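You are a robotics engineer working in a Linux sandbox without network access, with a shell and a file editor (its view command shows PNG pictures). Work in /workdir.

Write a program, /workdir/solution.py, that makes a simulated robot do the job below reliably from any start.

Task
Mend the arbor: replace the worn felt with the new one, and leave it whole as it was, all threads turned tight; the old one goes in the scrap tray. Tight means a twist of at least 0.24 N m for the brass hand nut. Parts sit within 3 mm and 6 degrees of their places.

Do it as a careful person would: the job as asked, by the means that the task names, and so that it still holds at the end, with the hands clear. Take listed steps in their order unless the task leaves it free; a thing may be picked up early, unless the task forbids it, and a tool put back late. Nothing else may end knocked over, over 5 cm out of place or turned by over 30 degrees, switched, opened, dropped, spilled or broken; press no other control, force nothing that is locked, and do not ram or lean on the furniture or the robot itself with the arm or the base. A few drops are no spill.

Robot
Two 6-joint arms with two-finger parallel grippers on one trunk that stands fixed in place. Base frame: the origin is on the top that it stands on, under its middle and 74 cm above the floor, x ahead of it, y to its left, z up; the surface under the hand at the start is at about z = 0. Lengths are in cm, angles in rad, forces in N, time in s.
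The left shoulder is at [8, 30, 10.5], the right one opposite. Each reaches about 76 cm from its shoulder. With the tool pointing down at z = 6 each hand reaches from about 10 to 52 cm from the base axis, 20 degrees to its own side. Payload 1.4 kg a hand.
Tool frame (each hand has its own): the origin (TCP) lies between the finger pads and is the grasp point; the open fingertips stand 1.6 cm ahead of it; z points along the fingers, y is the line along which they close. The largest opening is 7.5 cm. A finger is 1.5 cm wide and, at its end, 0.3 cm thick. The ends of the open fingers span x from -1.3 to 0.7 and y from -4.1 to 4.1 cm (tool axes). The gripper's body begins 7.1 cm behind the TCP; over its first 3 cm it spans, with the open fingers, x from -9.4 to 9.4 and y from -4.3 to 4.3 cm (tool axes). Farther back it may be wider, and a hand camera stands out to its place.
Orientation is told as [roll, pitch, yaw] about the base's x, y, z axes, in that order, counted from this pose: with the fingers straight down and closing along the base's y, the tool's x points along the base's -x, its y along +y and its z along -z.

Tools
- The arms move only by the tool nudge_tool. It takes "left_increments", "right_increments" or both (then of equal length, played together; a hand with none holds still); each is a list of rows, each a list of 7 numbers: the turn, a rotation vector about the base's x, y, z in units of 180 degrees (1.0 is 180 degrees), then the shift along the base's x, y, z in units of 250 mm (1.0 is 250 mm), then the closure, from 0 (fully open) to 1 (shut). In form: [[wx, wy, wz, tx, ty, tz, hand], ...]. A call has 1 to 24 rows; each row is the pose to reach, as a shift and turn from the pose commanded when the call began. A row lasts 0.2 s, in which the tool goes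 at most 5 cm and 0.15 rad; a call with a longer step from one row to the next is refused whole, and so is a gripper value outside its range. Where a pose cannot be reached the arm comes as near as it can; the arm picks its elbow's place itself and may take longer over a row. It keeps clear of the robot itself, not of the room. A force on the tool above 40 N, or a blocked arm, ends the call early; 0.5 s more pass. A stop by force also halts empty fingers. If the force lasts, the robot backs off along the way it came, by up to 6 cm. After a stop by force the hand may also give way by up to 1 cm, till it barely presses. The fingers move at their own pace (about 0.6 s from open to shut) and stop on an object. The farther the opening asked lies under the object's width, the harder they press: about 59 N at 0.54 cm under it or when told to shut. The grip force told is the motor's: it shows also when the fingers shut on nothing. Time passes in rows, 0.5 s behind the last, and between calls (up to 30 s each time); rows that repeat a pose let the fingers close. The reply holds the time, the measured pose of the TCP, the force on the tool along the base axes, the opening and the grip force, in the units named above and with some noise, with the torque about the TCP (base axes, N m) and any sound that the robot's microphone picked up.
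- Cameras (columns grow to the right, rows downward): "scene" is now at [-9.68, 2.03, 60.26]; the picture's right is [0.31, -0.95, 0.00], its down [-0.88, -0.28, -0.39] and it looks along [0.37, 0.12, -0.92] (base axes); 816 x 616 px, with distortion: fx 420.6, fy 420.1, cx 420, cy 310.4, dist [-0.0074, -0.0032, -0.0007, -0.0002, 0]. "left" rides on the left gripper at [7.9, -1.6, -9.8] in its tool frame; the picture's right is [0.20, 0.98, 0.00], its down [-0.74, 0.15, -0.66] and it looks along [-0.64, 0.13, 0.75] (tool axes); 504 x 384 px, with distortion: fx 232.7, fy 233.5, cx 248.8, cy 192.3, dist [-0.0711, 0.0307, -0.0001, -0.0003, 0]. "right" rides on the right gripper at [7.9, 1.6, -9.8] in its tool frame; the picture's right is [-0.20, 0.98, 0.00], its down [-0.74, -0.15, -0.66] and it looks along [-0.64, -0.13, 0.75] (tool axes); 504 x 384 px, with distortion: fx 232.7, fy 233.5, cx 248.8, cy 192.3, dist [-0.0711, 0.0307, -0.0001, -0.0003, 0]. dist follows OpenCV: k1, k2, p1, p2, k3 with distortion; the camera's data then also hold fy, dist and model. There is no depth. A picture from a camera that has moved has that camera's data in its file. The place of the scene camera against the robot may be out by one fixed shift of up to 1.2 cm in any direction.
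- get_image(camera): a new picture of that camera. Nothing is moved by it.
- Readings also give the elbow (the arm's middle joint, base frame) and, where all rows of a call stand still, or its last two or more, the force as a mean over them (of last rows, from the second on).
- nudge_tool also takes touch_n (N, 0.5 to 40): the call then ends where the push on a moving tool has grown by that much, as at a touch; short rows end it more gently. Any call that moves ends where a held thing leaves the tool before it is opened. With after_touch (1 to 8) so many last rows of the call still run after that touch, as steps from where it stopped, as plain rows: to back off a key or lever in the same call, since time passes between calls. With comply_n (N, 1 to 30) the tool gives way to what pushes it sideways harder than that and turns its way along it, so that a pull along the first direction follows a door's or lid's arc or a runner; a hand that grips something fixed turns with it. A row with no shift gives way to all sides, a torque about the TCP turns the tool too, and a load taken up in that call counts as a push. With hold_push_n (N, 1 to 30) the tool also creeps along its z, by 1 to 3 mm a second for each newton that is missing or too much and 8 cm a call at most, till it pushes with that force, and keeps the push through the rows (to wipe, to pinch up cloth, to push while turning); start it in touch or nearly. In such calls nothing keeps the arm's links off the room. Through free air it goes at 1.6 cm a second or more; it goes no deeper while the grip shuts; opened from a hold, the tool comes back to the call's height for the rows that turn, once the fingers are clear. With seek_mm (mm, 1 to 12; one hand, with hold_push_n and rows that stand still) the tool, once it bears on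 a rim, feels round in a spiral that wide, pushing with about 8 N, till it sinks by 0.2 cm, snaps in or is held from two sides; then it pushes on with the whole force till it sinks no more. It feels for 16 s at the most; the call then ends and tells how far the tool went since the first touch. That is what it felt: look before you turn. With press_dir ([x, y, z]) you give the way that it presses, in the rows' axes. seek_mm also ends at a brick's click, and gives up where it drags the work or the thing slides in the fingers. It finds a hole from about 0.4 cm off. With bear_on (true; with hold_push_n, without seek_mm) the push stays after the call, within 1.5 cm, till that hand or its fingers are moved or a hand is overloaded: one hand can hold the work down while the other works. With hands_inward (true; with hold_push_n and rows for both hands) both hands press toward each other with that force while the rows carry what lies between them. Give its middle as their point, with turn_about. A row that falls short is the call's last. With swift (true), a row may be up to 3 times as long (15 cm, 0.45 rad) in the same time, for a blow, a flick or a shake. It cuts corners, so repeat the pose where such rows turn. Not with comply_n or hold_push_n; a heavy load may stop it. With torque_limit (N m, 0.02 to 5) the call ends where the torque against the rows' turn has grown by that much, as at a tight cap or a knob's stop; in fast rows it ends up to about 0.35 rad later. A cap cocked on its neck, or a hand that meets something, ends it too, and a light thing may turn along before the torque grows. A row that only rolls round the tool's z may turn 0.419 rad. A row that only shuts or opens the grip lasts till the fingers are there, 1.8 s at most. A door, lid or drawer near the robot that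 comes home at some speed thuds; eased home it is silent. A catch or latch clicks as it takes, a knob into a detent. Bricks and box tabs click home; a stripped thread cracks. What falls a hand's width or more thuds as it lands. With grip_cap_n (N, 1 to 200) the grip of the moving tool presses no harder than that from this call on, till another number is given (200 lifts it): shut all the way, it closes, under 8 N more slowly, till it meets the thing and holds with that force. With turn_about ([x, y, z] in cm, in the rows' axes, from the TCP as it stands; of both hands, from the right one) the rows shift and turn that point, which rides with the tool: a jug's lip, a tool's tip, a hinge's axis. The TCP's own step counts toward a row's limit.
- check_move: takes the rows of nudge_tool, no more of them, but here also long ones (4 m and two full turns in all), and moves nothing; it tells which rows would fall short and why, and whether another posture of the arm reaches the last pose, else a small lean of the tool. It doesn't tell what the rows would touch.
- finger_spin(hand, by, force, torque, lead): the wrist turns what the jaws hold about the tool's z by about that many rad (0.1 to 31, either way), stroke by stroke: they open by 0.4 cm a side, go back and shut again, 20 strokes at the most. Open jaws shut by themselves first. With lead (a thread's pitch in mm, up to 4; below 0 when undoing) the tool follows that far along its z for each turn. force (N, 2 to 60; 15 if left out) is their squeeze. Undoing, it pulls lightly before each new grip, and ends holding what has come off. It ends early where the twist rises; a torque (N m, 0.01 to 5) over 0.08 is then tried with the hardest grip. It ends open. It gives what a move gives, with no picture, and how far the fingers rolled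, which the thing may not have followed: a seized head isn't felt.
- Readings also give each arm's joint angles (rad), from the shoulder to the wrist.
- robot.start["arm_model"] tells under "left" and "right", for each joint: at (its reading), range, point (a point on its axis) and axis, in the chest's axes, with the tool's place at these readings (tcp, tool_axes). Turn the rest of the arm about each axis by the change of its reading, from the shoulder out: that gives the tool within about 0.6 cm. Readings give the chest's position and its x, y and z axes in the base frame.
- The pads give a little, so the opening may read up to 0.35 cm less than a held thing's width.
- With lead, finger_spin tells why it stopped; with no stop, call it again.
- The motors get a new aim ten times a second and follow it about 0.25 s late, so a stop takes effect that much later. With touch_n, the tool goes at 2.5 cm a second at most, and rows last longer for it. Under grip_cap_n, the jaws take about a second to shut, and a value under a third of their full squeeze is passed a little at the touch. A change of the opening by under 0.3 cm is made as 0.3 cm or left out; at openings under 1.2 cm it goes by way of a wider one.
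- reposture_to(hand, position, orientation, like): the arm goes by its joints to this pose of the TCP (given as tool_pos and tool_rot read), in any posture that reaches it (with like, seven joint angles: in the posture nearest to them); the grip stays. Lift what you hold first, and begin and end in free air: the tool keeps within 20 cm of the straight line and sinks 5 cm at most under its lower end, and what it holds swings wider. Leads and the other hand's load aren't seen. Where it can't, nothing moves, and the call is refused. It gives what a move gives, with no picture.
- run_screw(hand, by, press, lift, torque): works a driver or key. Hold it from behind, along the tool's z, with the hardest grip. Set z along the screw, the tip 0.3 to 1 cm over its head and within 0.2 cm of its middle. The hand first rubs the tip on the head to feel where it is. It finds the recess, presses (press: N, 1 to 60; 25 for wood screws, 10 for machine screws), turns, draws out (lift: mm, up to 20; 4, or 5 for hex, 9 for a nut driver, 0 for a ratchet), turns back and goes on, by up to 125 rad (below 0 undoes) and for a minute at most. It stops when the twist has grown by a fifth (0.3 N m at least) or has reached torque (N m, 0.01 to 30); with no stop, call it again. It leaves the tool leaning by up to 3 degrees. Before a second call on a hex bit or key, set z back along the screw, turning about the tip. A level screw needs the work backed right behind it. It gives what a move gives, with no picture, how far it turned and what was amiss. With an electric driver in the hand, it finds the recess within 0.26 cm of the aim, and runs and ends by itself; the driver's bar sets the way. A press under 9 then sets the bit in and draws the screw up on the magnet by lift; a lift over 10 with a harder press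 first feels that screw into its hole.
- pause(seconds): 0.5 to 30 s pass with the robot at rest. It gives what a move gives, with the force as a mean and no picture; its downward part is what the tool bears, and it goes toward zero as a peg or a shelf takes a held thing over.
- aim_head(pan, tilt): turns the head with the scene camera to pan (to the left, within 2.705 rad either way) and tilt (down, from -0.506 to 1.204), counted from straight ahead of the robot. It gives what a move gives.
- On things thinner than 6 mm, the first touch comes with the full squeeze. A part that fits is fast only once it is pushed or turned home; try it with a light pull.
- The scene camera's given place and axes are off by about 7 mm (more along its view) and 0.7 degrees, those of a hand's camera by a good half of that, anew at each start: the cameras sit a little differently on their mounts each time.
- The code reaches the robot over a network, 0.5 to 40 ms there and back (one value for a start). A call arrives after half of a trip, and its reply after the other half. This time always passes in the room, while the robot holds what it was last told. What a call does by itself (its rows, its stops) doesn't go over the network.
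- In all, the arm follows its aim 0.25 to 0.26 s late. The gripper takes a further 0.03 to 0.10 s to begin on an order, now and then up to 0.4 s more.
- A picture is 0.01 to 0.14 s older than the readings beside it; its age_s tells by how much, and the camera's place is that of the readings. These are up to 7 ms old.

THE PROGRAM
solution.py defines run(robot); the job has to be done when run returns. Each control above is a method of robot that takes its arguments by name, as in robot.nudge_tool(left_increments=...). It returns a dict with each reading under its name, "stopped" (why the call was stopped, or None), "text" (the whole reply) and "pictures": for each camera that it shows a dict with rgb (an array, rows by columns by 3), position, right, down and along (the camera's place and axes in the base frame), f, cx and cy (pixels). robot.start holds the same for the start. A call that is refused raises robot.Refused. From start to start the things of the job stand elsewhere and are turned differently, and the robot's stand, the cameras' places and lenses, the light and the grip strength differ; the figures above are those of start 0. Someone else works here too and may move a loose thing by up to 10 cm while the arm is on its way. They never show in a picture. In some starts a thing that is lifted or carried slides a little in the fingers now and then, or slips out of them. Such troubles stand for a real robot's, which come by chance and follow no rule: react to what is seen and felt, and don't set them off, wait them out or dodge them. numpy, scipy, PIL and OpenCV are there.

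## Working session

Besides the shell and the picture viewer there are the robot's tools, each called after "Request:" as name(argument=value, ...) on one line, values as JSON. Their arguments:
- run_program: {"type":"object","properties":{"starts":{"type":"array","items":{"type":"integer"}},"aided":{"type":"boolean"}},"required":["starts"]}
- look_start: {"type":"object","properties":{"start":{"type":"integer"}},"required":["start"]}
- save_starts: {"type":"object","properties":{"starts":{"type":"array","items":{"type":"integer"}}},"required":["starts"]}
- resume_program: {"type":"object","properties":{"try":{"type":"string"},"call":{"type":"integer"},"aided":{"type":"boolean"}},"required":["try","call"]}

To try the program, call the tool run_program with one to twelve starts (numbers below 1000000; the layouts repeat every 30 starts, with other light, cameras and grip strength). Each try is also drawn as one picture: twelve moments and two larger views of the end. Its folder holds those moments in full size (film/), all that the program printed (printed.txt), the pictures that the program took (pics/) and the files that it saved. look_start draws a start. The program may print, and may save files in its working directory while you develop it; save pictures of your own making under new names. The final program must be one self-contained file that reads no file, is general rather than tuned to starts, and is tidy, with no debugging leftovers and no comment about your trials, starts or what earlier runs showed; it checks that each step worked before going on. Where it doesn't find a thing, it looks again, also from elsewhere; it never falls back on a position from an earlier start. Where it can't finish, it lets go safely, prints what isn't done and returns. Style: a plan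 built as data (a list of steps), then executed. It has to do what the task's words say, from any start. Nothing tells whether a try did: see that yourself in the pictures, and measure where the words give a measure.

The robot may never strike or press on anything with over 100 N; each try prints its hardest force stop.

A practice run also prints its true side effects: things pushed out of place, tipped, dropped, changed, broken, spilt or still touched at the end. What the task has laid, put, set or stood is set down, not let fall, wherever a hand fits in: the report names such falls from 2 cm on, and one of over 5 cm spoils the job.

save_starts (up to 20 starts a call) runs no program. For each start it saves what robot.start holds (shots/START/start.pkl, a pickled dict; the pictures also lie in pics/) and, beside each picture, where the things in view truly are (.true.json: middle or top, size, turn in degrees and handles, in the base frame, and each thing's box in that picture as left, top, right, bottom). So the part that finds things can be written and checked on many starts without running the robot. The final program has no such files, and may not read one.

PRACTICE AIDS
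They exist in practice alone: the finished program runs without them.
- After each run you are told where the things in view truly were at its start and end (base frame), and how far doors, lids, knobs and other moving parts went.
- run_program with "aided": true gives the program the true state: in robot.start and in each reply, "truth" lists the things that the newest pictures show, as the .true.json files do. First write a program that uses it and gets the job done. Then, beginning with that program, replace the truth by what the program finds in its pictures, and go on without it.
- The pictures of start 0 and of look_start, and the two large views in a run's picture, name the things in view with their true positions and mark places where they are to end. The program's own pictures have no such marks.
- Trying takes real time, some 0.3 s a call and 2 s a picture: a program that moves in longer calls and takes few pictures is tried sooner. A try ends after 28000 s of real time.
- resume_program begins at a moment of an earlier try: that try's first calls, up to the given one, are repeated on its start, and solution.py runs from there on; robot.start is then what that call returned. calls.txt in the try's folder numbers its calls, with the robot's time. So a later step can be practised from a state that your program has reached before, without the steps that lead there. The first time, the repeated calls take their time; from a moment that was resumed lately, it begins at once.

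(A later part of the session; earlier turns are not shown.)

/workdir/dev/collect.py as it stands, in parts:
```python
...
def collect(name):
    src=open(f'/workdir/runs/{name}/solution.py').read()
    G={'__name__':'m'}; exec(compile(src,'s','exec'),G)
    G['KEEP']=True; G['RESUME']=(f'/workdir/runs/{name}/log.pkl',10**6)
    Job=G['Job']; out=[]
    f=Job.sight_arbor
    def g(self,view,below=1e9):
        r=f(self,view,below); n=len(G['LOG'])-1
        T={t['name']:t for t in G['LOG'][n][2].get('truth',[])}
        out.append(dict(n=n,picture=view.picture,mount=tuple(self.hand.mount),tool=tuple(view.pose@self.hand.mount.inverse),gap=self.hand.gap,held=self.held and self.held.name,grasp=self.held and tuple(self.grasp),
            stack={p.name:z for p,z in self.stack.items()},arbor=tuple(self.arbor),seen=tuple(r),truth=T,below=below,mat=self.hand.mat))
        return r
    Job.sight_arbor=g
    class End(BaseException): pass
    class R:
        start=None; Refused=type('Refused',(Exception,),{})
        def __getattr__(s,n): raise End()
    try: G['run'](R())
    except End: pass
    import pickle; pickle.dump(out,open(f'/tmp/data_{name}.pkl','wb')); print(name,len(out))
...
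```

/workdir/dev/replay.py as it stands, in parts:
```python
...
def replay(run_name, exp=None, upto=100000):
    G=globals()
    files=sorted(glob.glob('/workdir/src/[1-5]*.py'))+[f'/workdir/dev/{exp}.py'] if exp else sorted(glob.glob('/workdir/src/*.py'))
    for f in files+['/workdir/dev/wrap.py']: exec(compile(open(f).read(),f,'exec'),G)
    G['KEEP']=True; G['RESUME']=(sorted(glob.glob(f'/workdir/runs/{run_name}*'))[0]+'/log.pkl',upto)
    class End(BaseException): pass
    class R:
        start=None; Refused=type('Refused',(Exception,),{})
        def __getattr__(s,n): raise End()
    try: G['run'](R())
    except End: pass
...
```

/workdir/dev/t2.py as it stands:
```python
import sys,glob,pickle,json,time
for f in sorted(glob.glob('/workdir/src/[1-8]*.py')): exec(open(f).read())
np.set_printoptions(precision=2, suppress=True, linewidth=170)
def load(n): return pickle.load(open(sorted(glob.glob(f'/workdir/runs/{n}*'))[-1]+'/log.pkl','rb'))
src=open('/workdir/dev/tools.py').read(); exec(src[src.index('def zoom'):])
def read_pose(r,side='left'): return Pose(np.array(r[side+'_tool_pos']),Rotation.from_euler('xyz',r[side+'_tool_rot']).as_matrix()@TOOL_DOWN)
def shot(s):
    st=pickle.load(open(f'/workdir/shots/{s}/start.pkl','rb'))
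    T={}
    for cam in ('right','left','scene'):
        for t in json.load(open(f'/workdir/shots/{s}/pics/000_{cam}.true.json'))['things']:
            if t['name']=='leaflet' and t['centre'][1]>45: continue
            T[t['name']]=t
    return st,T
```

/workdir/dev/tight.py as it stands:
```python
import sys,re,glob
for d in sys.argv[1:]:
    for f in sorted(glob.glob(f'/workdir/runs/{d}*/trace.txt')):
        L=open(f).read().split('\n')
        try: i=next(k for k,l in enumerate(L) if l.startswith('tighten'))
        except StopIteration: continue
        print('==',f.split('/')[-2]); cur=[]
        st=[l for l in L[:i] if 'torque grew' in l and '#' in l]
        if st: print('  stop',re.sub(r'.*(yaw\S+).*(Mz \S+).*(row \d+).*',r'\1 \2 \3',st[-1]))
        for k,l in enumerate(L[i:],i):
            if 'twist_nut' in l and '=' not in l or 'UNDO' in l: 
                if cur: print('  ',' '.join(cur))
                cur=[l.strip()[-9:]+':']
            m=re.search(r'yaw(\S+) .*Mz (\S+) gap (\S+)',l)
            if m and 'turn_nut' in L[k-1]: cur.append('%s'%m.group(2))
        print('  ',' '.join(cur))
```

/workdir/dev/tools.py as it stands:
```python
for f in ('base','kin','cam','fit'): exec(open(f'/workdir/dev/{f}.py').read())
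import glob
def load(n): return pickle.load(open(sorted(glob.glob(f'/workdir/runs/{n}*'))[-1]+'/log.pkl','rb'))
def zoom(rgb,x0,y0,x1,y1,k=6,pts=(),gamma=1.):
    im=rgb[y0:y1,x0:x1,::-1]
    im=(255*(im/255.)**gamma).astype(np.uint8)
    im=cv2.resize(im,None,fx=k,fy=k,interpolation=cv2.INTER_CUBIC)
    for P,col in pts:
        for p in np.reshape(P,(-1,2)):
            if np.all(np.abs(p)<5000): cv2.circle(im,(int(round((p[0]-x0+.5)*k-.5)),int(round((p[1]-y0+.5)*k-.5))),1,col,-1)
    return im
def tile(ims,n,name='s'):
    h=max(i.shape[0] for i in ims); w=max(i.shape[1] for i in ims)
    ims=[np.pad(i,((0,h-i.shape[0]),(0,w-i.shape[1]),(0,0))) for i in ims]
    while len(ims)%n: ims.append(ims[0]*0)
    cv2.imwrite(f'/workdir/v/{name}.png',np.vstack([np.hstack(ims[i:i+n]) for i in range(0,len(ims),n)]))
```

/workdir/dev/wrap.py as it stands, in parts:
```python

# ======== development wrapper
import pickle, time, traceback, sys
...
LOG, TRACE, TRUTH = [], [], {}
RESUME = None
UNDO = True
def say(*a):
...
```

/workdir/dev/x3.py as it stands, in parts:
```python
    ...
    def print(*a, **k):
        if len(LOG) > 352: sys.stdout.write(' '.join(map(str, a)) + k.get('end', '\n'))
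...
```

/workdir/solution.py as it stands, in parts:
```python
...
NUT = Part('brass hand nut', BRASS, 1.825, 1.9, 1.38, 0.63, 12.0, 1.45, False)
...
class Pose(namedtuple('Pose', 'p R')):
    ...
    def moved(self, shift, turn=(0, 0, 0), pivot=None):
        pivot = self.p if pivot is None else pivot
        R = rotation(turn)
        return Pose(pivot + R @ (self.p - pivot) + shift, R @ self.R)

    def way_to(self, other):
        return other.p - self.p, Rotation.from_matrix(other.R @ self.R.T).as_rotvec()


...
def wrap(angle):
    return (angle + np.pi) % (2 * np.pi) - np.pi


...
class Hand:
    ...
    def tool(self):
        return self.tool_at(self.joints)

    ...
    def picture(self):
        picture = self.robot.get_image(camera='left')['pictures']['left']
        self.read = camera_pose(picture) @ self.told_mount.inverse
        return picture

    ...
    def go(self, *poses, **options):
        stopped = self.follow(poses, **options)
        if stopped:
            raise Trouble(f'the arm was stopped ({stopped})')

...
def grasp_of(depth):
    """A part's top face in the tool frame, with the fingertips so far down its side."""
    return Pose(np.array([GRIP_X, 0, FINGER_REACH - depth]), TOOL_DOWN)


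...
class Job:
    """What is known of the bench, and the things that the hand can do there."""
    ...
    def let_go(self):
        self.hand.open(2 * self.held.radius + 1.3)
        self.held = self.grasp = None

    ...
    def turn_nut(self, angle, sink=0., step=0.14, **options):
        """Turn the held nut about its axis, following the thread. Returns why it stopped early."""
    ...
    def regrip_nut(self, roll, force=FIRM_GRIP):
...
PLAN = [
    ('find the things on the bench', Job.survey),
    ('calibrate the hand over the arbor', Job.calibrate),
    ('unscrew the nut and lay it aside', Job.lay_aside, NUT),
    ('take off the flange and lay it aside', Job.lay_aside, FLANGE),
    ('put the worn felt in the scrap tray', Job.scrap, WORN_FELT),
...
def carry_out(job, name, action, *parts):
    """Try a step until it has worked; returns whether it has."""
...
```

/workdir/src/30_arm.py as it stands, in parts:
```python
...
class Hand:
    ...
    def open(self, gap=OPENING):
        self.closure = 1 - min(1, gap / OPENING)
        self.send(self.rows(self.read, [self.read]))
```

```bash
cd /workdir && sed -i "s/l.startswith('tighten')/l.lstrip().startswith('twist_nut')/" dev/tight.py && python3 dev/tight.py 027
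```

```text
== 027_start0
  stop yaw-0.352 Mz -0.04 row 20
   _nut 0.75: 0.13 0.13 0.12 0.23 0.39 0.09 0.28 0.4 0.5 0.57 0.65 0.7 0.72 0.3 0.28 0.41 0.56 0.67 0.75
   _nut 0.73: 0.12 0.22 0.36 0.47 0.59 0.66 0.5 0.54 0.43 0.12 0.2 0.31 0.31 0.42 0.24 0.43 0.39 0.3 0.45 0.29 0.28 0.23 0.33
   _nut 0.71: 0.12 0.35 0.35 0.5 0.72
   _nut 0.69: 0.15 0.27 0.38 0.67 0.65 0.9
   UNDO TEST: -0.22 -0.27 -0.39 -0.6 -0.63 -0.61 -0.71 -0.59 -0.26
== 027_start1
  stop yaw0.579 Mz 0.0 row 3
   _nut 0.75: 0.09 0.12 0.12 0.39 0.44 0.64 0.69 0.78
   _nut 0.73: 0.12 0.11 0.07 0.11 0.05 0.08 0.06 0.09 0.12 0.15 0.47 0.36 0.45 0.32 0.48
   _nut 0.71: 0.11 0.35 0.43 0.61 0.7 0.81
   _nut 0.69: 0.15 0.25 0.42 0.5 0.64 0.71
   UNDO TEST: -0.11 -0.24 -0.41 -0.63 -0.67 -0.77 -0.74 -0.65 -0.6
== 027_start10
  stop yaw0.553 Mz -0.05 row 3
   _nut 0.75: 0.26 0.26 0.2 0.08 0.15 0.11 0.53 0.55 0.57 0.53 0.56 0.46 0.46 0.38 0.47 0.4 0.35 0.38 0.34 0.32 0.21 0.23 0.15
   _nut 0.73: 0.09 0.1 0.05 -0.01 0.08 0.26 0.19 0.39 0.13 0.04 0.13 0.19 0.36 0.52 0.57
   _nut 0.71: 0.11 0.25 0.46 0.54 0.72
   _nut 0.69: 0.24 0.4 0.53 0.11 0.38 0.5 0.14 0.12 0.28 0.38 0.56 0.69
   _nut 0.67: 0.08 0.3 0.17 0.28 0.23 0.19 0.25 0.36 0.45 0.58 0.72
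   _nut 0.65: 0.02 0.25 0.27 0.36 0.29 0.26 0.16 0.31 0.57 0.58 0.62 0.08 0.79
   _nut 0.63: 0.13 0.27 0.44 0.47 0.48 0.4 0.41 0.12 0.29 0.29 0.12 0.14 0.24 0.13 0.46 0.66
   _nut 0.61: 0.05 0.29 0.47 0.46 0.64
   _nut 0.59: 0.09 0.24 0.43 0.57 0.69
   UNDO TEST: -0.15 -0.28 -0.4 -0.59 -0.64 -0.83 -0.83 -0.89 -0.81 -0.63
== 027_start3
  stop yaw-0.914 Mz -0.01 row 5
   _nut 0.75: 0.02 0.11 0.17 0.13 0.27 0.4 0.48 0.69 0.66 0.85
   _nut 0.73: 0.01 0.09 0.15 0.3 0.28 0.29 0.55 0.65 0.63 0.76
   UNDO TEST: -0.23 -0.24 -0.35 -0.5 -0.62 -0.44
== 027_start4
  stop yaw0.077 Mz -0.03 row 12
   _nut 0.75: 0.09 0.49 0.48 0.55 0.43 0.39 0.46 0.13 0.26 0.26 0.41 0.23 0.19 0.34 0.18 0.23 0.29 0.39 0.37
   _nut 0.73: 0.19 0.24 0.4 0.56 0.66 0.89
   _nut 0.71: 0.1 0.28 0.32 0.62 0.78
   UNDO TEST: -0.09 -0.08 -0.07 -0.08 -0.18 -0.11 -0.11 -0.13 -0.21 -0.1 -0.27 -0.11
== 027_start7
  stop yaw0.353 Mz 0.1 row 5
   _nut 0.75: 0.16 0.26 0.1 0.1 0.35 0.34 0.41 0.4 0.19 0.12 0.28 0.38 0.35 0.2 0.41 0.5 0.67 0.83
   _nut 0.73: 0.07 0.24 0.39 0.5 0.5 0.49 0.43 0.44 0.39 0.36 0.08 0.21 0.27 0.25 0.27 0.22 0.23 0.16 0.25 0.16 0.31
   _nut 0.71: 0.05 0.11 0.18 0.11 0.12 0.17 0.03 0.18 0.62 0.7 0.85
   _nut 0.69: 0.12 0.23 0.39 0.4 0.32 0.09 0.08 0.32 0.29 0.38 0.27 0.22 0.15 0.39 0.47 0.65 0.79
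   _nut 0.67: 0.16 0.39 0.4 0.55 0.72
   _nut 0.65: 0.15 0.31 0.46 0.17 0.41 0.57 0.64 0.73
   UNDO TEST: -0.17 -0.26 -0.39 -0.56 -0.68 -0.9 -0.85 -0.73
== 027_start8
  stop yaw0.344 Mz 0.02 row 4
   _nut 0.75: 0.15 0.25 0.38 0.53 0.62 0.89
   _nut 0.73: 0.14 0.31 0.4 0.54 0.62 0.76
   UNDO TEST: -0.16 -0.2 -0.35 -0.53 -0.62 -0.64 -0.6 -0.61 -0.1
== 027_start9
  stop yaw-0.370 Mz -0.06 row 21
   _nut 0.75: 0.1 0.21 0.31 0.11 0.3 0.28 0.25 0.12 0.17 0.11 0.18 0.3 0.31 0.32 0.41 0.2 0.32
   _nut 0.73: 0.22 0.32 0.44 0.59 0.91
   _nut 0.71: 0.17 0.29 0.49 0.6 0.83
   UNDO TEST: -0.11 -0.24 -0.38 -0.66 -0.54 -0.8 -0.63
```

```bash
cd /workdir && n=$(grep -n "twist_nut 0.73" runs/027_start4/trace.txt | cut -d: -f1); tail -n +$((n-9)) runs/027_start4/trace.txt | grep -v "turn_nut\|pic left$" | sed 's/d \[[^]]*\]//' | cut -c1-130; cat runs/027_start4/printed.txt | tail -3; ls runs/027_start4
```

```text
twist_nut = False
regrip_nut 0.30 200
   #327 t569 n1  w0.00 -> [19.42  8.1  14.24] yaw-1.217 F [0.8, -0.9, -0.4] Mz 0.04 gap 4.92
  #328 t570 n4  w0.49 -> [19.25  8.48 14.28] yaw-0.749 F [1.9, -0.7, 1.7] Mz -0.05 gap 4.92
   arbor [-0.07  0.04 -0.02] tilt[ 0.2 -0.1] [(0.93, 147)] tool [19.04  6.4  14.02]
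  gauge 13.93 (0.97, 64) of 3
  #330 t571 n1  w0.02 -> [19.27  8.44 14.31] yaw-0.723 F [2.6, -6.5, 3.0] Mz 0.04 gap 4.92
   #331 t573 n1  w0.00 -> [19.13  8.39 14.3 ] yaw-0.721 F [-2.6, 4.1, -0.1] Mz -0.03 gap 3.44
twist_nut 0.73
   #332 t574 n1  w-0.02 -> [19.18  8.4  14.3 ] yaw-0.723 F [0.8, -0.6, -0.8] Mz 0.19 gap 3.44
   #333 t574 n1  w-0.02 -> [19.12  8.36 14.3 ] yaw-0.724 F [0.1, -1.5, 1.9] Mz 0.24 gap 3.44
   #334 t575 n1  w-0.02 -> [19.14  8.37 14.3 ] yaw-0.726 F [-0.4, -1.8, 0.4] Mz 0.4 gap 3.44
   #335 t576 n1  w-0.02 -> [19.13  8.37 14.3 ] yaw-0.728 F [-0.1, -1.1, 0.2] Mz 0.56 gap 3.44
   #336 t576 n1  w-0.02 -> [19.14  8.37 14.3 ] yaw-0.730 F [2.1, -2.6, 4.4] Mz 0.66 gap 3.44
   #337 t577 n1  w-0.02 -> [19.13  8.38 14.31] yaw-0.735 F [-0.5, -2.9, 5.7] Mz 0.89 gap 3.44
twist_nut = True
regrip_nut 0.30 200
   #338 t578 n1  w0.00 -> [19.28  8.5  14.3 ] yaw-0.825 F [0.5, -0.3, -0.4] Mz 0.06 gap 4.96
  #339 t579 n1  w0.10 -> [19.26  8.29 14.28] yaw-0.747 F [0.3, -1.5, 0.6] Mz -0.03 gap 4.96
   arbor [-0.02  0.04 -0.  ] tilt[ 0.2 -0.1] [(0.92, 147)] tool [19.08  6.23 14.04]
  gauge 13.93 (0.92, 64) of 3
  #341 t580 n1  w0.02 -> [19.5   8.4  14.39] yaw-0.724 F [-1.0, 1.8, -1.1] Mz -0.06 gap 4.96
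   #342 t581 n1  w0.00 -> [19.38  8.24 14.37] yaw-0.716 F [-0.2, -0.5, 0.3] Mz -0.02 gap 3.44
twist_nut 0.71
   #343 t582 n1  w-0.02 -> [19.35  8.23 14.37] yaw-0.719 F [-2.1, 1.4, -0.2] Mz 0.1 gap 3.44
   #344 t582 n1  w-0.02 -> [19.33  8.22 14.36] yaw-0.721 F [-0.2, -0.9, 1.6] Mz 0.28 gap 3.44
   #345 t583 n1  w-0.02 -> [19.33  8.22 14.37] yaw-0.723 F [3.1, -2.2, 1.3] Mz 0.32 gap 3.44
   #346 t584 n1  w-0.02 -> [19.3   8.22 14.38] yaw-0.724 F [0.1, 0.7, -0.4] Mz 0.62 gap 3.44
   #347 t585 n1  w-0.02 -> [19.29  8.23 14.39] yaw-0.726 F [-5.1, 3.8, -0.4] Mz 0.78 gap 3.44
twist_nut = True
  #348 t586 n1  w0.00 -> [19.45  8.31 14.37] yaw-0.796 F [0.7, -0.7, 0.7] Mz 0.07 gap 4.96
 #349 t587 n1  w0.00 -> [19.45  8.3  14.37] yaw-0.801 F [1.5, -1.0, 0.1] Mz 0.01 gap 7.52
 #350 t588 n4  w0.00 -> [19.56  8.23 17.22] yaw-0.813 F [1.4, -0.4, -1.3] Mz -0.01 gap 7.52
UNDO TEST
regrip_nut 0.00 200
  #351 t589 n1  w0.00 -> [19.54  8.23 17.21] yaw-0.813 F [-0.3, 0.0, -0.5] Mz 0.0 gap 7.52
 travel (19.28,6.10,17.10,0.00)
   #352 t590 n2  w-0.21 -> [19.44  8.43 17.36] yaw-1.025 F [-1.2, 1.5, -0.4] Mz -0.03 gap 7.52
   arbor [-0.05  0.03  0.  ] tilt[ 0.1 -0.1] [(0.93, 148)] tool [19.23  6.29 17.24]
  gauge 13.92 (0.97, 64) of 3
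  #354 t591 n4  w-0.00 -> [19.35  8.4  14.54] yaw-1.035 F [0.3, -0.4, 1.6] Mz 0.03 gap 7.52
   arbor [-0.1   0.01  0.02] tilt[ 0.3 -0. ] [(0.9, 147)] tool [19.15  6.27 14.33]
  gauge 13.92 (0.88, 64) of 3
  #356 t592 n1  w0.01 -> [19.39  8.34 14.24] yaw-1.028 F [-0.2, 0.6, 1.2] Mz -0.01 gap 7.52
   #357 t594 n1  w0.00 -> [19.39  8.33 14.2 ] yaw-1.030 F [0.7, -0.9, -0.4] Mz -0.05 gap 3.52
  #358 t594 n1  w0.02 -> [19.35  8.29 14.21] yaw-1.025 F [5.9, -4.6, 4.0] Mz -0.09 gap 3.52
  #359 t595 n1  w0.02 -> [19.42  8.33 14.2 ] yaw-1.000 F [1.0, -1.3, 2.6] Mz -0.08 gap 3.52
  #360 t596 n1  w0.02 -> [19.42  8.32 14.2 ] yaw-0.975 F [1.0, -0.7, 0.9] Mz -0.07 gap 3.52
  #361 t596 n1  w0.02 -> [19.42  8.32 14.21] yaw-0.969 F [0.6, -2.3, 1.2] Mz -0.08 gap 3.52
  #362 t597 n1  w0.02 -> [19.41  8.31 14.21] yaw-0.956 F [0.1, 0.6, 0.8] Mz -0.18 gap 3.52
  #363 t598 n1  w0.02 -> [19.41  8.3  14.21] yaw-0.922 F [1.2, -1.6, 1.2] Mz -0.11 gap 3.52
  #364 t599 n1  w0.02 -> [19.38  8.31 14.21] yaw-0.909 F [-4.5, 0.2, -0.2] Mz -0.11 gap 3.52
  #365 t599 n1  w0.02 -> [19.39  8.29 14.21] yaw-0.889 F [-0.2, 0.6, 1.1] Mz -0.13 gap 3.52
  #366 t600 n1  w0.02 -> [19.38  8.29 14.22] yaw-0.876 F [-2.7, 1.1, 0.8] Mz -0.21 gap 3.52
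  #367 t601 n1  w0.02 -> [19.41  8.27 14.21] yaw-0.848 F [-0.2, -1.7, 2.1] Mz -0.1 gap 3.52
  #368 t602 n1  w0.02 -> [19.39  8.25 14.22] yaw-0.831 F [4.2, -2.0, 3.4] Mz -0.27 gap 3.52
  #369 t602 n1  w0.02 -> [19.4   8.25 14.21] yaw-0.803 F [0.5, -0.5, 2.1] Mz -0.11 gap 3.52
  #370 t603 n1  w0.00 -> [19.36  8.25 14.2 ] yaw-0.796 F [-0.7, 0.3, 1.1] Mz -0.06 gap 4.88
withdraw
  #371 t604 n1  w0.00 -> [19.35  8.25 14.18] yaw-0.794 F [0.6, 0.0, -0.4] Mz -0.04 gap 7.52
  #372 t605 n4  w0.00 -> [19.44  8.18 17.18] yaw-0.785 F [1.1, -3.7, 0.4] Mz 0.05 gap 7.52
The arbor is mended.
undo -0.27 -0.11 12
calls 373 real 847 cpu 16 troubles ['TROUBLE in steer the new felt is not where it should be [(0.86, 121), (0.23, 86)]']
calls.txt
film
film.png
log.pkl
pics
printed.txt
solution.py
trace.txt
```

```bash
cd /workdir && cat > dev/turns.py <<'EOF'
exec(open('/workdir/dev/t2.py').read())
for name in sys.argv[2:]:
    L=load(name); print('==',name)
    for n,(c,kw,r) in list(enumerate(L))[-int(sys.argv[1]):]:
        if c=='get_image':
            T={t['name']:t for t in r['truth']}
            print(n,r.get('t'),[(k[:5],T[k]['turn'],T[k]['centre'][2]) for k in ('brass hand nut','steel flange','new felt') if k in T], 'gap',[x[2]['left_finger_gap'] for x in L[n+1:n+4] if x[0]=='nudge_tool' and 'grip_cap_n' in x[1]])
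print(T['brass hand nut'])
EOF
python3 dev/turns.py 85 027_start4; python3 dev/turns.py 60 027_start3 027_start8 027_start0
```

```text
== 027_start4
== 027_start3Traceback (most recent call last):
  File "/workdir/dev/turns.py", line 7, in <module>
    print(n,r.get('t'),[(k[:5],T[k]['turn'],T[k]['centre'][2]) for k in ('brass hand nut','steel flange','new felt') if k in T], 'gap',[x[2]['left_finger_gap'] for x in L[n+1:n+4] if x[0]=='nudge_tool' and 'grip_cap_n' in x[1]])
                               ~~~~^^^^^^^^
KeyError: 'turn'
Traceback (most recent call last):
  File "/workdir/dev/turns.py", line 7, in <module>
    print(n,r.get('t'),[(k[:5],T[k]['turn'],T[k]['centre'][2]) for k in ('brass hand nut','steel flange','new felt') if k in T], 'gap',[x[2]['left_finger_gap'] for x in L[n+1:n+4] if x[0]=='nudge_tool' and 'grip_cap_n' in x[1]])
                               ~~~~^^^^^^^^
KeyError: 'turn'
```

```bash
cd /workdir && sed -i "s/T\[k\]\['turn'\]/T[k].get('yaw',T[k].get('turned'))/" dev/turns.py; python3 dev/turns.py 85 027_start4; python3 dev/turns.py 50 027_start3 027_start8 027_start0 | grep -v "^{"
```

```text
== 027_start4
291 None [('brass', 103.0, 13.0), ('steel', -87.0, 11.5), ('new f', -126.0, 9.7)] gap [3.44]
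299 None [('brass', -78.0, 12.9), ('steel', -87.0, 11.4), ('new f', -126.0, 9.6)] gap [3.44]
305 None [('brass', -104.0, 12.9), ('steel', -88.0, 11.4), ('new f', -126.0, 9.6)] gap [3.52]
329 None [('brass', -114.0, 12.9), ('steel', -88.0, 11.4), ('new f', -126.0, 9.6)] gap [3.44]
340 None [('brass', -115.0, 12.9), ('steel', -88.0, 11.4), ('new f', -126.0, 9.6)] gap [3.44]
353 None [('brass', -115.0, 12.9), ('steel', -88.0, 11.4), ('new f', -126.0, 9.6)] gap []
355 None [('brass', -115.0, 12.9), ('steel', -88.0, 11.4), ('new f', -126.0, 9.6)] gap [3.52]
{'name': 'brass hand nut', 'centre': [19.0, 7.0, 12.9], 'size': [3.6, 3.6, 1.9], 'yaw': -115.0, 'tilt': 0, 'foot_top_z': [12.0, 13.9]}
== 027_start3
294 None [('brass', -127.0, 12.9), ('steel', -81.0, 11.4), ('new f', 133.0, 9.6)] gap [3.48]
309 None [('brass', -127.0, 12.9), ('steel', -81.0, 11.4), ('new f', 133.0, 9.6)] gap [3.45]
327 None [('brass', -127.0, 12.9), ('steel', -81.0, 11.4), ('new f', 133.0, 9.6)] gap []
329 None [('brass', -127.0, 12.9), ('steel', -81.0, 11.4), ('new f', 133.0, 9.6)] gap [3.5]
== 027_start8
278 None [('brass', -79.0, 12.9), ('steel', -94.0, 11.4), ('new f', -40.0, 9.6)] gap [3.46]
284 None [('brass', -82.0, 12.9), ('steel', -94.0, 11.4), ('new f', -40.0, 9.6)] gap [3.5]
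295 None [('brass', -83.0, 12.9), ('steel', -94.0, 11.4), ('new f', -40.0, 9.6)] gap [3.49]
309 None [('brass', -83.0, 12.9), ('steel', -94.0, 11.4), ('new f', -40.0, 9.6)] gap []
311 None [('brass', -83.0, 12.9), ('steel', -94.0, 11.4), ('new f', -40.0, 9.6)] gap [3.46]
== 027_start0
353 None [('brass', -149.0, 12.9), ('steel', -99.0, 11.4), ('new f', -163.0, 9.6)] gap [3.45]
363 None [('brass', -149.0, 12.9), ('steel', -99.0, 11.4), ('new f', -163.0, 9.6)] gap [3.42]
376 None [('brass', -149.0, 12.9), ('steel', -99.0, 11.4), ('new f', -163.0, 9.6)] gap []
378 None [('brass', -149.0, 12.9), ('steel', -99.0, 11.4), ('new f', -163.0, 9.6)] gap [3.5]
```

```bash
cd /workdir && cat > dev/xlib.py <<'EOF'

def yaw_truth(job):
    job.hand.picture(); return [TRUTH[k]['yaw'] for k in ('brass hand nut', 'steel flange')]
def probe(job, sign, limit, load=(0, 0, 0), roll=0.3, force=200, steps=14, step=0.02):
    hand = job.hand
    job.regrip_nut(roll, force); gap = hand.gap
    if np.any(load): hand.go(hand.tool.moved(np.array(load, float)), pace=0.3)
    F = hand.force; y0 = hand.tool; ms = []
    for _ in range(steps):
        job.turn_nut(sign * step); ms.append(hand.moment[2])
        if -sign * hand.moment[2] > limit: break
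    turned = y0.way_to(hand.tool)[1][2]
    if np.any(load): hand.go(hand.tool.moved(-np.array(load, float)), pace=0.3)
    job.let_go()
    print('undo ' if sign > 0 else 'tight', load, 'r%.1f' % roll, 'gap', gap, 'F', F.round(0), 'turned %.2f' % turned, ' '.join('%d' % round(abs(100 * m)) for m in ms), yaw_truth(job))
    job.held, job.grasp = NUT, grasp_of(NUT.grip_depth)
def prefix(robot, upto=None):
    job = Job(robot)
    for step in PLAN[:upto]: assert carry_out(job, *step)
    return job
EOF
cat > /tmp/x5.py <<'EOF'
def run(robot):
    job = prefix(robot, -1)
    job.held, job.grasp = NUT, grasp_of(NUT.grip_depth)
    probe(job, 1, 0.33)
    probe(job, 1, 0.33, roll=0.)
    probe(job, -1, 0.65)
    probe(job, -1, 0.65, (0, 0, 1))
    probe(job, -1, 0.65, (0, 0, 1))
    probe(job, -1, 0.65)
    probe(job, -1, 0.65, (0, 0, -1))
    probe(job, -1, 0.65, (1.5, 0, 0))
    probe(job, -1, 0.65, (-1.5, 0, 0))
    probe(job, -1, 0.65, (0, 1.5, 0))
    probe(job, -1, 0.65, (0, -1.5, 0))
    probe(job, 1, 0.33, (0, 0, 1))
    probe(job, 1, 0.33, roll=0.)
    probe(job, 1, 1.2)
EOF
cat > dev/exp.sh <<'EOF'
#!/bin/bash
# exp.sh RUN CALL FILE : that run's own program + experiment, resumed at the call
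cd /workdir; d=$(ls -d runs/$1* | tail -1)
python3 - "$d" "$2" "$3" <<'PY'
import sys
d,call,f=sys.argv[1:]
s=open(d+'/solution.py').read(); i=s.index('# ======== development wrapper')
w=open('dev/wrap.py').read().replace('RESUME = None',"RESUME = ('/workdir/%s/log.pkl', %s)"%(d,call)).replace('UNDO = True','UNDO = False')
open('solution.py','w').write(s[:i]+open('dev/xlib.py').read()+open(f).read()+w)
PY
python3 -m py_compile solution.py; rm -rf __pycache__; grep "^$2 " $d/calls.txt
EOF
chmod +x dev/exp.sh; dev/exp.sh 027_start4 348 /tmp/x5.py; head -5 runs/027_start4/calls.txt; tail -2 runs/027_start4/calls.txt
```

```text
348 585.7 s nudge_tool
1 0.0 s get_image
2 2.7 s nudge_tool
3 5.8 s nudge_tool
4 5.8 s get_image
5 6.1 s get_image
371 604.1 s nudge_tool
372 605.4 s nudge_tool
```

Request:
resume_program(try="027_start4", call=348, aided=true)

```text
start 4: the program ran to its end; ended at 765 s after 220 calls; force stops 0; side effects: none; picture: runs/028_start4/film.png
truly, at the start (base frame, cm): new felt middle [19.2, 21.1, 1.3], turned 13.0 degrees; steel flange middle [19.0, 7.0, 11.5], turned -90.0 degrees; brass hand nut middle [19.0, 7.0, 12.9], turned -90.0 degrees; worn felt middle [19.0, 7.0, 9.7], turned -90.0 degrees; tray top [15.0, -10.0, 0.4], turned -90.0 degrees; dial gauge middle [23.0, 50.0, 6.2], turned -90.0 degrees; gauge holder middle [23.0, 50.0, 2.4], turned -90.0 degrees; leaflet middle [40.4, 1.3, 13.3], turned -100.0 degrees; scrap tray middle [15.0, -10.0, 1.5], turned -90.0 degrees; black clamp knob middle [9.0, 45.0, 1.1], turned 90.0 degrees; leaflet middle [41.9, 68.0, 13.3], turned -90.0 degrees; blue gauge arm middle [10.4, 53.0, 1.2], turned -86.0 degrees; granite gauge stand middle [18.0, 68.0, 9.1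], turned -90.0 degrees
truly, at the end (base frame, cm): new felt middle [19.0, 7.0, 9.6], turned -127.0 degrees; steel flange middle [19.0, 7.0, 11.4], turned -88.0 degrees; brass hand nut middle [19.0, 7.0, 12.9], turned -142.0 degrees; worn felt middle [15.0, -9.5, 1.7], turned -129.0 degrees; tray top [15.0, -10.0, 0.4], turned -90.0 degrees; scrap tray middle [15.0, -10.0, 1.5], turned -90.0 degrees; leaflet middle [40.4, 1.3, 13.3], turned -100.0 degrees; black clamp knob middle [9.0, 45.0, 1.1], turned 90.0 degrees
put the new felt on the spindle: the new felt is not where it should be
undo  (0, 0, 0) r0.3 gap 3.44 F [ 2. -0.  0.] turned 0.07 7 15 13 6 24 41 [-115.0, -88.0]
undo  (0, 0, 0) r0.0 gap 3.48 F [-1.  1.  0.] turned 0.01 12 25 39 [-115.0, -88.0]
tight (0, 0, 0) r0.3 gap 3.44 F [-1.  0.  0.] turned -0.02 15 19 35 47 56 71 [-115.0, -88.0]
tight (0, 0, 1) r0.3 gap 3.44 F [-3.  4. -9.] turned -0.01 26 42 59 67 [-116.0, -88.0]
tight (0, 0, 1) r0.3 gap 3.44 F [-1.  4. -7.] turned -0.01 24 40 53 68 [-118.0, -88.0]
tight (0, 0, 0) r0.3 gap 3.44 F [ 0. -3. -0.] turned -0.01 7 21 43 55 70 [-118.0, -88.0]
tight (0, 0, -1) r0.3 gap 3.44 F [ 2. -4.  9.] turned -0.27 6 6 7 4 9 10 2 6 8 7 5 5 7 5 [-133.0, -88.0]
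tight (1.5, 0, 0) r0.3 gap 3.52 F [-8. -1. -0.] turned -0.23 6 21 29 20 24 35 8 27 20 19 7 4 16 29 [-134.0, -88.0]
tight (-1.5, 0, 0) r0.3 gap 3.52 F [5. 1. 0.] turned -0.24 15 25 32 40 47 51 50 36 31 29 24 17 32 37 [-134.0, -88.0]
tight (0, 1.5, 0) r0.3 gap 3.52 F [  1. -11.   3.] turned -0.22 4 2 3 3 9 22 48 47 50 36 23 20 38 36 [-142.0, -88.0]
tight (0, -1.5, 0) r0.3 gap 3.48 F [0. 7. 0.] turned -0.01 33 55 71 [-142.0, -88.0]
undo  (0, 0, 1) r0.3 gap 3.48 F [-2.  3. -3.] turned 0.09 8 10 5 8 17 22 29 42 [-142.0, -88.0]
undo  (0, 0, 0) r0.0 gap 3.48 F [1. 0. 0.] turned 0.01 26 26 33 50 [-142.0, -88.0]
undo  (0, 0, 0) r0.3 gap 3.48 F [-1.  1.  0.] turned 0.18 12 9 3 10 20 36 37 44 62 70 65 80 77 79 [-142.0, -88.0]
calls 569 real 367 cpu 18 troubles ['TROUBLE in steer the new felt is not where it should be [(0.86, 121), (0.23, 86)]']
```

```bash
cd /workdir && cat > /tmp/x5.py <<'EOF'
def run(robot):
    job = prefix(robot, -1)
    job.held, job.grasp = NUT, grasp_of(NUT.grip_depth)
    for push in (1, 1, 2, 2, 3, 3):
        probe(job, -1, 0.65, (0, 0, -push), steps=20, step=0.04)
    probe(job, 1, 0.33, (0, 0, -1))
    probe(job, 1, 0.33, (0, 1.5, -0.5))
    probe(job, 1, 0.33, (0, 0, -2))
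    probe(job, 1, 1.2, steps=25)
    probe(job, 1, 1.2, steps=25)
    probe(job, -1, 0.35, steps=25)
    probe(job, 1, 1.2, steps=15)
EOF
dev/exp.sh 027_start4 348 /tmp/x5.py
```

```text
348 585.7 s nudge_tool
```

Request:
resume_program(try="027_start4", call=348, aided=true)

```text
start 4: the program ran to its end; ended at 828 s after 286 calls; force stops 0; side effects: none; picture: runs/029_start4/film.png
truly, at the start (base frame, cm): new felt middle [19.2, 21.1, 1.3], turned 13.0 degrees; steel flange middle [19.0, 7.0, 11.5], turned -90.0 degrees; brass hand nut middle [19.0, 7.0, 12.9], turned -90.0 degrees; worn felt middle [19.0, 7.0, 9.7], turned -90.0 degrees; tray top [15.0, -10.0, 0.4], turned -90.0 degrees; dial gauge middle [23.0, 50.0, 6.2], turned -90.0 degrees; gauge holder middle [23.0, 50.0, 2.4], turned -90.0 degrees; leaflet middle [40.4, 1.3, 13.3], turned -100.0 degrees; scrap tray middle [15.0, -10.0, 1.5], turned -90.0 degrees; black clamp knob middle [9.0, 45.0, 1.1], turned 90.0 degrees; leaflet middle [41.9, 68.0, 13.3], turned -90.0 degrees; blue gauge arm middle [10.4, 53.0, 1.2], turned -86.0 degrees; granite gauge stand middle [18.0, 68.0, 9.1], turned -90.0 degrees
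truly, at the end (base frame, cm): new felt middle [19.0, 7.0, 9.6], turned -126.0 degrees; steel flange middle [19.0, 7.0, 11.4], turned -88.0 degrees; brass hand nut middle [19.0, 7.0, 12.9], turned -93.0 degrees; worn felt middle [15.0, -9.5, 1.7], turned -129.0 degrees; tray top [15.0, -10.0, 0.4], turned -90.0 degrees; scrap tray middle [15.0, -10.0, 1.5], turned -90.0 degrees; leaflet middle [40.4, 1.3, 13.3], turned -100.0 degrees; black clamp knob middle [9.0, 45.0, 1.1], turned 90.0 degrees
put the new felt on the spindle: the new felt is not where it should be
tight (0, 0, -1) r0.3 gap 3.44 F [ 2. -2.  8.] turned -0.79 11 6 9 8 14 9 7 12 11 8 5 4 6 11 7 11 8 7 10 5 [-162.0, -88.0]
tight (0, 0, -1) r0.3 gap 3.52 F [ 2. -2.  8.] turned -0.59 11 4 7 8 12 9 10 4 11 21 41 36 28 13 43 49 67 [177.0, -88.0]
tight (0, 0, -2) r0.3 gap 3.44 F [ 2. -6. 16.] turned -0.07 4 25 63 72 [177.0, -88.0]
tight (0, 0, -2) r0.3 gap 3.44 F [ 1. -4. 14.] turned -0.07 11 37 55 72 [177.0, -88.0]
tight (0, 0, -3) r0.3 gap 3.44 F [ 2. -5. 23.] turned -0.08 4 31 51 67 [177.0, -88.0]
tight (0, 0, -3) r0.3 gap 3.44 F [ 2. -4. 21.] turned -0.07 1 29 49 71 [177.0, -88.0]
undo  (0, 0, -1) r0.3 gap 3.44 F [ 2. -5.  9.] turned 0.27 10 13 12 15 13 6 8 10 13 8 5 10 11 7 [-165.0, -88.0]
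undo  (0, 1.5, -0.5) r0.3 gap 3.52 F [-1. -9.  7.] turned 0.26 16 8 11 7 16 12 15 9 14 12 11 16 12 10 [-150.0, -88.0]
undo  (0, 0, -2) r0.3 gap 3.44 F [ 2. -2. 14.] turned 0.27 8 16 10 8 12 15 8 8 8 8 11 11 6 14 [-134.0, -88.0]
undo  (0, 0, 0) r0.3 gap 3.52 F [-0.  2. -0.] turned 0.48 9 7 6 6 7 0 4 4 5 4 9 4 1 4 13 6 5 8 3 9 2 4 7 11 8 [-107.0, -88.0]
undo  (0, 0, 0) r0.3 gap 3.52 F [-1.  2.  0.] turned 0.48 3 5 5 6 4 3 2 8 6 10 1 3 4 3 4 2 8 13 2 1 1 7 3 2 8 [-81.0, -88.0]
tight (0, 0, 0) r0.3 gap 3.48 F [ 0. -1.  0.] turned -0.49 9 14 4 8 8 7 4 11 9 9 7 5 9 10 7 6 9 3 7 12 8 12 12 9 6 [-109.0, -88.0]
undo  (0, 0, 0) r0.3 gap 3.52 F [-1. -1.  0.] turned 0.29 6 9 5 1 0 3 9 2 6 5 2 3 3 0 3 [-93.0, -88.0]
calls 635 real 411 cpu 22 troubles ['TROUBLE in steer the new felt is not where it should be [(0.86, 121), (0.23, 86)]']
```

```bash
cd /workdir && cat > /tmp/ph.py <<'EOF'
exec(open('/workdir/dev/t2.py').read())
for name in ['026_start5','026_start6']+['027_start%d'%s for s in (0,1,3,4,7,8,9,10)]:
    L=pickle.load(open(f'runs/{name}/log.pkl','rb')); seq=[]
    for n,(c,kw,r) in enumerate(L):
        if c=='get_image':
            T={t['name']:t for t in r['truth']}
            if 'brass hand nut' in T:
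                t=T['brass hand nut']; e=(int(t['yaw']),t['centre'][2],t['foot_top_z'][0],T.get('steel flange',{}).get('centre',[0,0,0])[2],T.get('new felt',{}).get('centre',[0,0,0])[2])
                if not seq or seq[-1]!=e: seq.append(e)
    i=max(k for k,e in enumerate(seq) if e[1]>=14.0)
    print(name[4:],'entry',seq[i][:2],seq[i+1][:3],'...',' '.join('%d/%.1f/%.1f/%.1f/%.1f'%e for e in seq[i+10:]))
    if name=='027_start4': print('   off',' '.join('%d/%.1f/%.1f'%e[:3] for e in seq[:16]))
EOF
python3 /tmp/ph.py
```

```text
start5 entry (-61, 14.3) (115, 13.9, 13.0) ... -76/13.1/12.2/11.5/9.7 104/13.0/12.1/11.5/9.7 -75/12.9/12.0/11.4/9.7 -88/12.9/12.0/11.4/9.7 -100/12.9/12.0/11.4/9.6 -118/12.9/12.0/11.4/9.6
start6 entry (-69, 14.3) (106, 13.9, 13.0) ... -77/13.1/12.2/11.5/9.7 104/13.0/12.1/11.5/9.7 -76/13.0/12.0/11.5/9.7 -97/12.9/12.0/11.4/9.7 -127/12.9/12.0/11.4/9.6 -142/12.9/12.0/11.4/9.6
start0 entry (-74, 14.0) (102, 13.9, 13.0) ... -78/13.1/12.2/11.5/9.7 102/13.0/12.1/11.5/9.7 -78/12.9/12.0/11.4/9.7 -125/12.9/12.0/11.4/9.6 -137/12.9/12.0/11.4/9.6 -149/12.9/12.0/11.4/9.6
start1 entry (-63, 14.0) (115, 13.9, 13.0) ... -84/13.1/12.2/11.5/9.7 96/13.0/12.1/11.5/9.7 -86/12.9/12.0/11.4/9.6 -89/12.9/12.0/11.4/9.6 -114/12.9/12.0/11.4/9.6
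start3 entry (-54, 14.0) (126, 13.9, 13.0) ... -53/13.1/12.2/11.5/9.7 128/13.0/12.1/11.5/9.7 -51/13.0/12.0/11.5/9.7 -127/12.9/12.0/11.4/9.6
start4 entry (-59, 14.0) (119, 13.9, 13.0) ... -79/13.1/12.2/11.5/9.7 103/13.0/12.1/11.5/9.7 -78/12.9/12.0/11.4/9.6 -104/12.9/12.0/11.4/9.6 -114/12.9/12.0/11.4/9.6 -115/12.9/12.0/11.4/9.6
   off -90/12.9/12.0 93/13.0/12.1 -84/13.1/12.2 100/13.2/12.3 -76/13.3/12.4 106/13.4/12.4 -75/13.5/12.5 106/13.6/12.6 -74/13.7/12.7 106/13.7/12.8 -73/13.8/12.9 107/13.9/13.0 -73/15.5/14.5 -145/6.7/5.8 -145/6.7/5.7 -145/1.0/0.0
start7 entry (-73, 14.0) (105, 13.9, 13.0) ... -77/13.1/12.2/11.5/9.7 104/13.0/12.1/11.5/9.7 -75/12.9/12.0/11.4/9.7 -83/12.9/12.0/11.4/9.7 -102/12.9/12.0/11.4/9.6 -117/12.9/12.0/11.4/9.6 -129/12.9/12.0/11.4/9.6 -138/12.9/12.0/11.4/9.6 -141/12.9/12.0/11.4/9.6
start8 entry (-58, 14.0) (120, 13.9, 13.0) ... -79/13.1/12.2/11.5/9.7 101/13.0/12.1/11.5/9.7 -79/12.9/12.0/11.4/9.6 -82/12.9/12.0/11.4/9.6 -83/12.9/12.0/11.4/9.6
start9 entry (-76, 14.0) (106, 13.9, 13.0) ... -74/13.1/12.2/11.5/9.7 106/13.0/12.1/11.5/9.7 -74/13.0/12.0/11.5/9.7 -125/12.9/12.0/11.4/9.6 -143/12.9/12.0/11.4/9.6
start10 entry (-64, 14.0) (113, 13.9, 13.0) ... -76/13.1/12.2/11.5/9.7 104/13.0/12.1/11.5/9.7 -77/12.9/12.0/11.4/9.7 -92/12.9/12.0/11.4/9.6 -114/12.9/12.0/11.4/9.6 -127/12.9/12.0/11.4/9.6 -132/12.9/12.0/11.4/9.6 -141/12.9/12.0/11.4/9.6
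```

```bash
cd /workdir && grep -n -m3 -B2 "regrip_nut" runs/027_start4/trace.txt | cut -c1-100 | head -5; cat > /tmp/x5.py <<'EOF'
def run(robot):
    job = prefix(robot, 2)
    probe(job, 1, 1.2, (0, 0, -1), roll=0.25, steps=12)
    probe(job, 1, 1.2, roll=0.25, steps=12)
    probe(job, -1, 0.65, steps=20, step=0.04)
    probe(job, -1, 0.65, steps=20, step=0.04)
    probe(job, -1, 0.65, (0, 0, -1), steps=20, step=0.04)
    probe(job, -1, 0.65, (0, 0, -1), steps=20, step=0.04)
    probe(job, -1, 0.65, (0, 0, -1), steps=20, step=0.04)
    probe(job, -1, 0.65, steps=20, step=0.02)
    probe(job, 1, 0.5, steps=12)
    probe(job, 1, 0.5, (0, 0, -0.5), steps=12)
    probe(job, 1, 0.5, (0, 0, -1), steps=12)
EOF
dev/exp.sh 027_start4 9 /tmp/x5.py
```

```text
18- arbor [ 0.1  -0.01  0.02] tilt[-0.3  0.2] [(0.89, 389)] tool [19.31  6.34 16.81]
19-unscrew
20: regrip_nut -1.60
--
33- turn_nut 3.20
9 14.2 s get_image
```

Request:
resume_program(try="027_start4", call=9, aided=true)

```text
start 4: the program ran to its end; ended at 192 s after 231 calls; force stops 0; side effects: none; picture: runs/030_start4/film.png
truly, at the start (base frame, cm): new felt middle [19.2, 21.1, 1.3], turned 13.0 degrees; steel flange middle [19.0, 7.0, 11.5], turned -90.0 degrees; brass hand nut middle [19.0, 7.0, 12.9], turned -90.0 degrees; worn felt middle [19.0, 7.0, 9.7], turned -90.0 degrees; tray top [15.0, -10.0, 0.4], turned -90.0 degrees; dial gauge middle [23.0, 50.0, 6.2], turned -90.0 degrees; gauge holder middle [23.0, 50.0, 2.4], turned -90.0 degrees; leaflet middle [40.4, 1.3, 13.3], turned -100.0 degrees; scrap tray middle [15.0, -10.0, 1.5], turned -90.0 degrees; black clamp knob middle [9.0, 45.0, 1.1], turned 90.0 degrees; leaflet middle [41.9, 68.0, 13.3], turned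 -90.0 degrees; blue gauge arm middle [10.4, 53.0, 1.2], turned -86.0 degrees; granite gauge stand middle [18.0, 68.0, 9.1], turned -90.0 degrees
truly, at the end (base frame, cm): new felt middle [19.2, 21.1, 1.3], turned 13.0 degrees; steel flange middle [19.0, 7.0, 11.4], turned -91.0 degrees; brass hand nut middle [19.0, 7.0, 12.9], turned 174.0 degrees; worn felt middle [19.0, 7.0, 9.6], turned -91.0 degrees; tray top [15.0, -10.0, 0.4], turned -90.0 degrees; scrap tray middle [15.0, -10.0, 1.5], turned -90.0 degrees; leaflet middle [40.4, 1.3, 13.3], turned -100.0 degrees; black clamp knob middle [9.0, 45.0, 1.1], turned 90.0 degrees
undo  (0, 0, -1) r0.2 gap 3.44 F [ 2. -3.  9.] turned 0.22 2 11 13 10 7 5 9 9 13 11 6 10 [-78.0, -90.0]
undo  (0, 0, 0) r0.2 gap 3.52 F [-1.  3.  0.] turned 0.22 5 5 5 7 0 3 6 5 7 6 11 11 [-66.0, -90.0]
tight (0, 0, 0) r0.3 gap 3.48 F [ 0.  1. -0.] turned -0.78 9 13 9 11 11 12 3 12 7 7 12 12 9 15 1 7 21 11 23 26 [-104.0, -90.0]
tight (0, 0, 0) r0.3 gap 3.52 F [0. 0. 1.] turned -0.74 17 51 44 49 30 11 18 18 18 20 15 20 31 29 17 10 10 22 23 42 [-132.0, -91.0]
tight (0, 0, -1) r0.3 gap 3.52 F [ 2. -4.  9.] turned -0.78 8 4 5 4 1 11 5 7 6 4 5 8 7 11 6 1 14 4 8 8 [-176.0, -91.0]
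tight (0, 0, -1) r0.3 gap 3.44 F [ 1. -2.  7.] turned -0.63 2 9 3 2 8 4 7 5 7 9 5 11 8 6 9 29 55 84 [149.0, -91.0]
tight (0, 0, -1) r0.3 gap 3.44 F [ 2. -3.  7.] turned -0.07 14 20 49 66 [149.0, -91.0]
tight (0, 0, 0) r0.3 gap 3.44 F [ 0. -2.  1.] turned -0.06 16 22 30 43 53 56 63 72 [149.0, -91.0]
undo  (0, 0, 0) r0.3 gap 3.44 F [ 0. -1.  1.] turned 0.01 24 33 40 67 [149.0, -91.0]
undo  (0, 0, -0.5) r0.3 gap 3.44 F [ 1. -2.  4.] turned 0.21 12 11 10 9 9 14 15 15 23 8 8 19 [161.0, -91.0]
undo  (0, 0, -1) r0.3 gap 3.52 F [ 2. -3. 10.] turned 0.23 7 1 9 4 12 6 8 6 10 3 10 9 [174.0, -91.0]
calls 241 real 394 cpu 7 troubles []
```

```bash
cd /workdir && python3 - <<'EOF'
s=open('dev/xlib.py').read()
s=s.replace("steps=14, step=0.02):","steps=14, step=0.02, open_first=False):")
s=s.replace("    if np.any(load): hand.go(hand.tool.moved(-np.array(load, float)), pace=0.3)\n    job.let_go()\n","    if open_first: job.let_go()\n    if np.any(load): hand.go(hand.tool.moved(-np.array(load, float)), pace=0.3)\n    if not open_first: job.let_go()\n")
s=s.replace("' '.join('%d' % round(abs(100 * m)) for m in ms)","' '.join('%d' % round(abs(100 * m)) for m in ms[-16:])")
s=s.replace("    job.held, job.grasp = NUT, grasp_of(NUT.grip_depth)\ndef","    job.held, job.grasp = NUT, grasp_of(NUT.grip_depth)\n    return abs(hand.moment[2]), ms\ndef")
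s+='''
def to_stop(job, limit):
    for _ in range(5):
        ms = probe(job, -1, limit, (0, 0, -1), steps=36, step=0.03, roll=0.6, open_first=True)[1]
        if len(ms) < 36: return
'''
open('dev/xlib.py','w').write(s)
EOF
cat > /tmp/x5.py <<'EOF'
def run(robot):
    job = prefix(robot, 2)
    P = (0, 0, 0.4)
    probe(job, 1, 1.2, P, roll=0.25, steps=12)
    print('A: stop under push, low torque'); to_stop(job, 0.25)
    probe(job, 1, 1.2, P, steps=12)
    print('B: stop under push, high torque'); to_stop(job, 0.7)
    probe(job, 1, 1.2, P, steps=14)
    print('C: stop, twist with pull, push only'); to_stop(job, 0.25)
    probe(job, -1, 0.7, P, open_first=True)
    probe(job, -1, 0.7, (0, 0, -1), steps=0)
    probe(job, 1, 1.2, P, steps=14)
    print('D: stop, low twist with pull'); to_stop(job, 0.25)
    probe(job, -1, 0.33, P, open_first=True)
    probe(job, 1, 1.2, P, steps=14)
EOF
dev/exp.sh 027_start4 9 /tmp/x5.py
```

```text
9 14.2 s get_image
```

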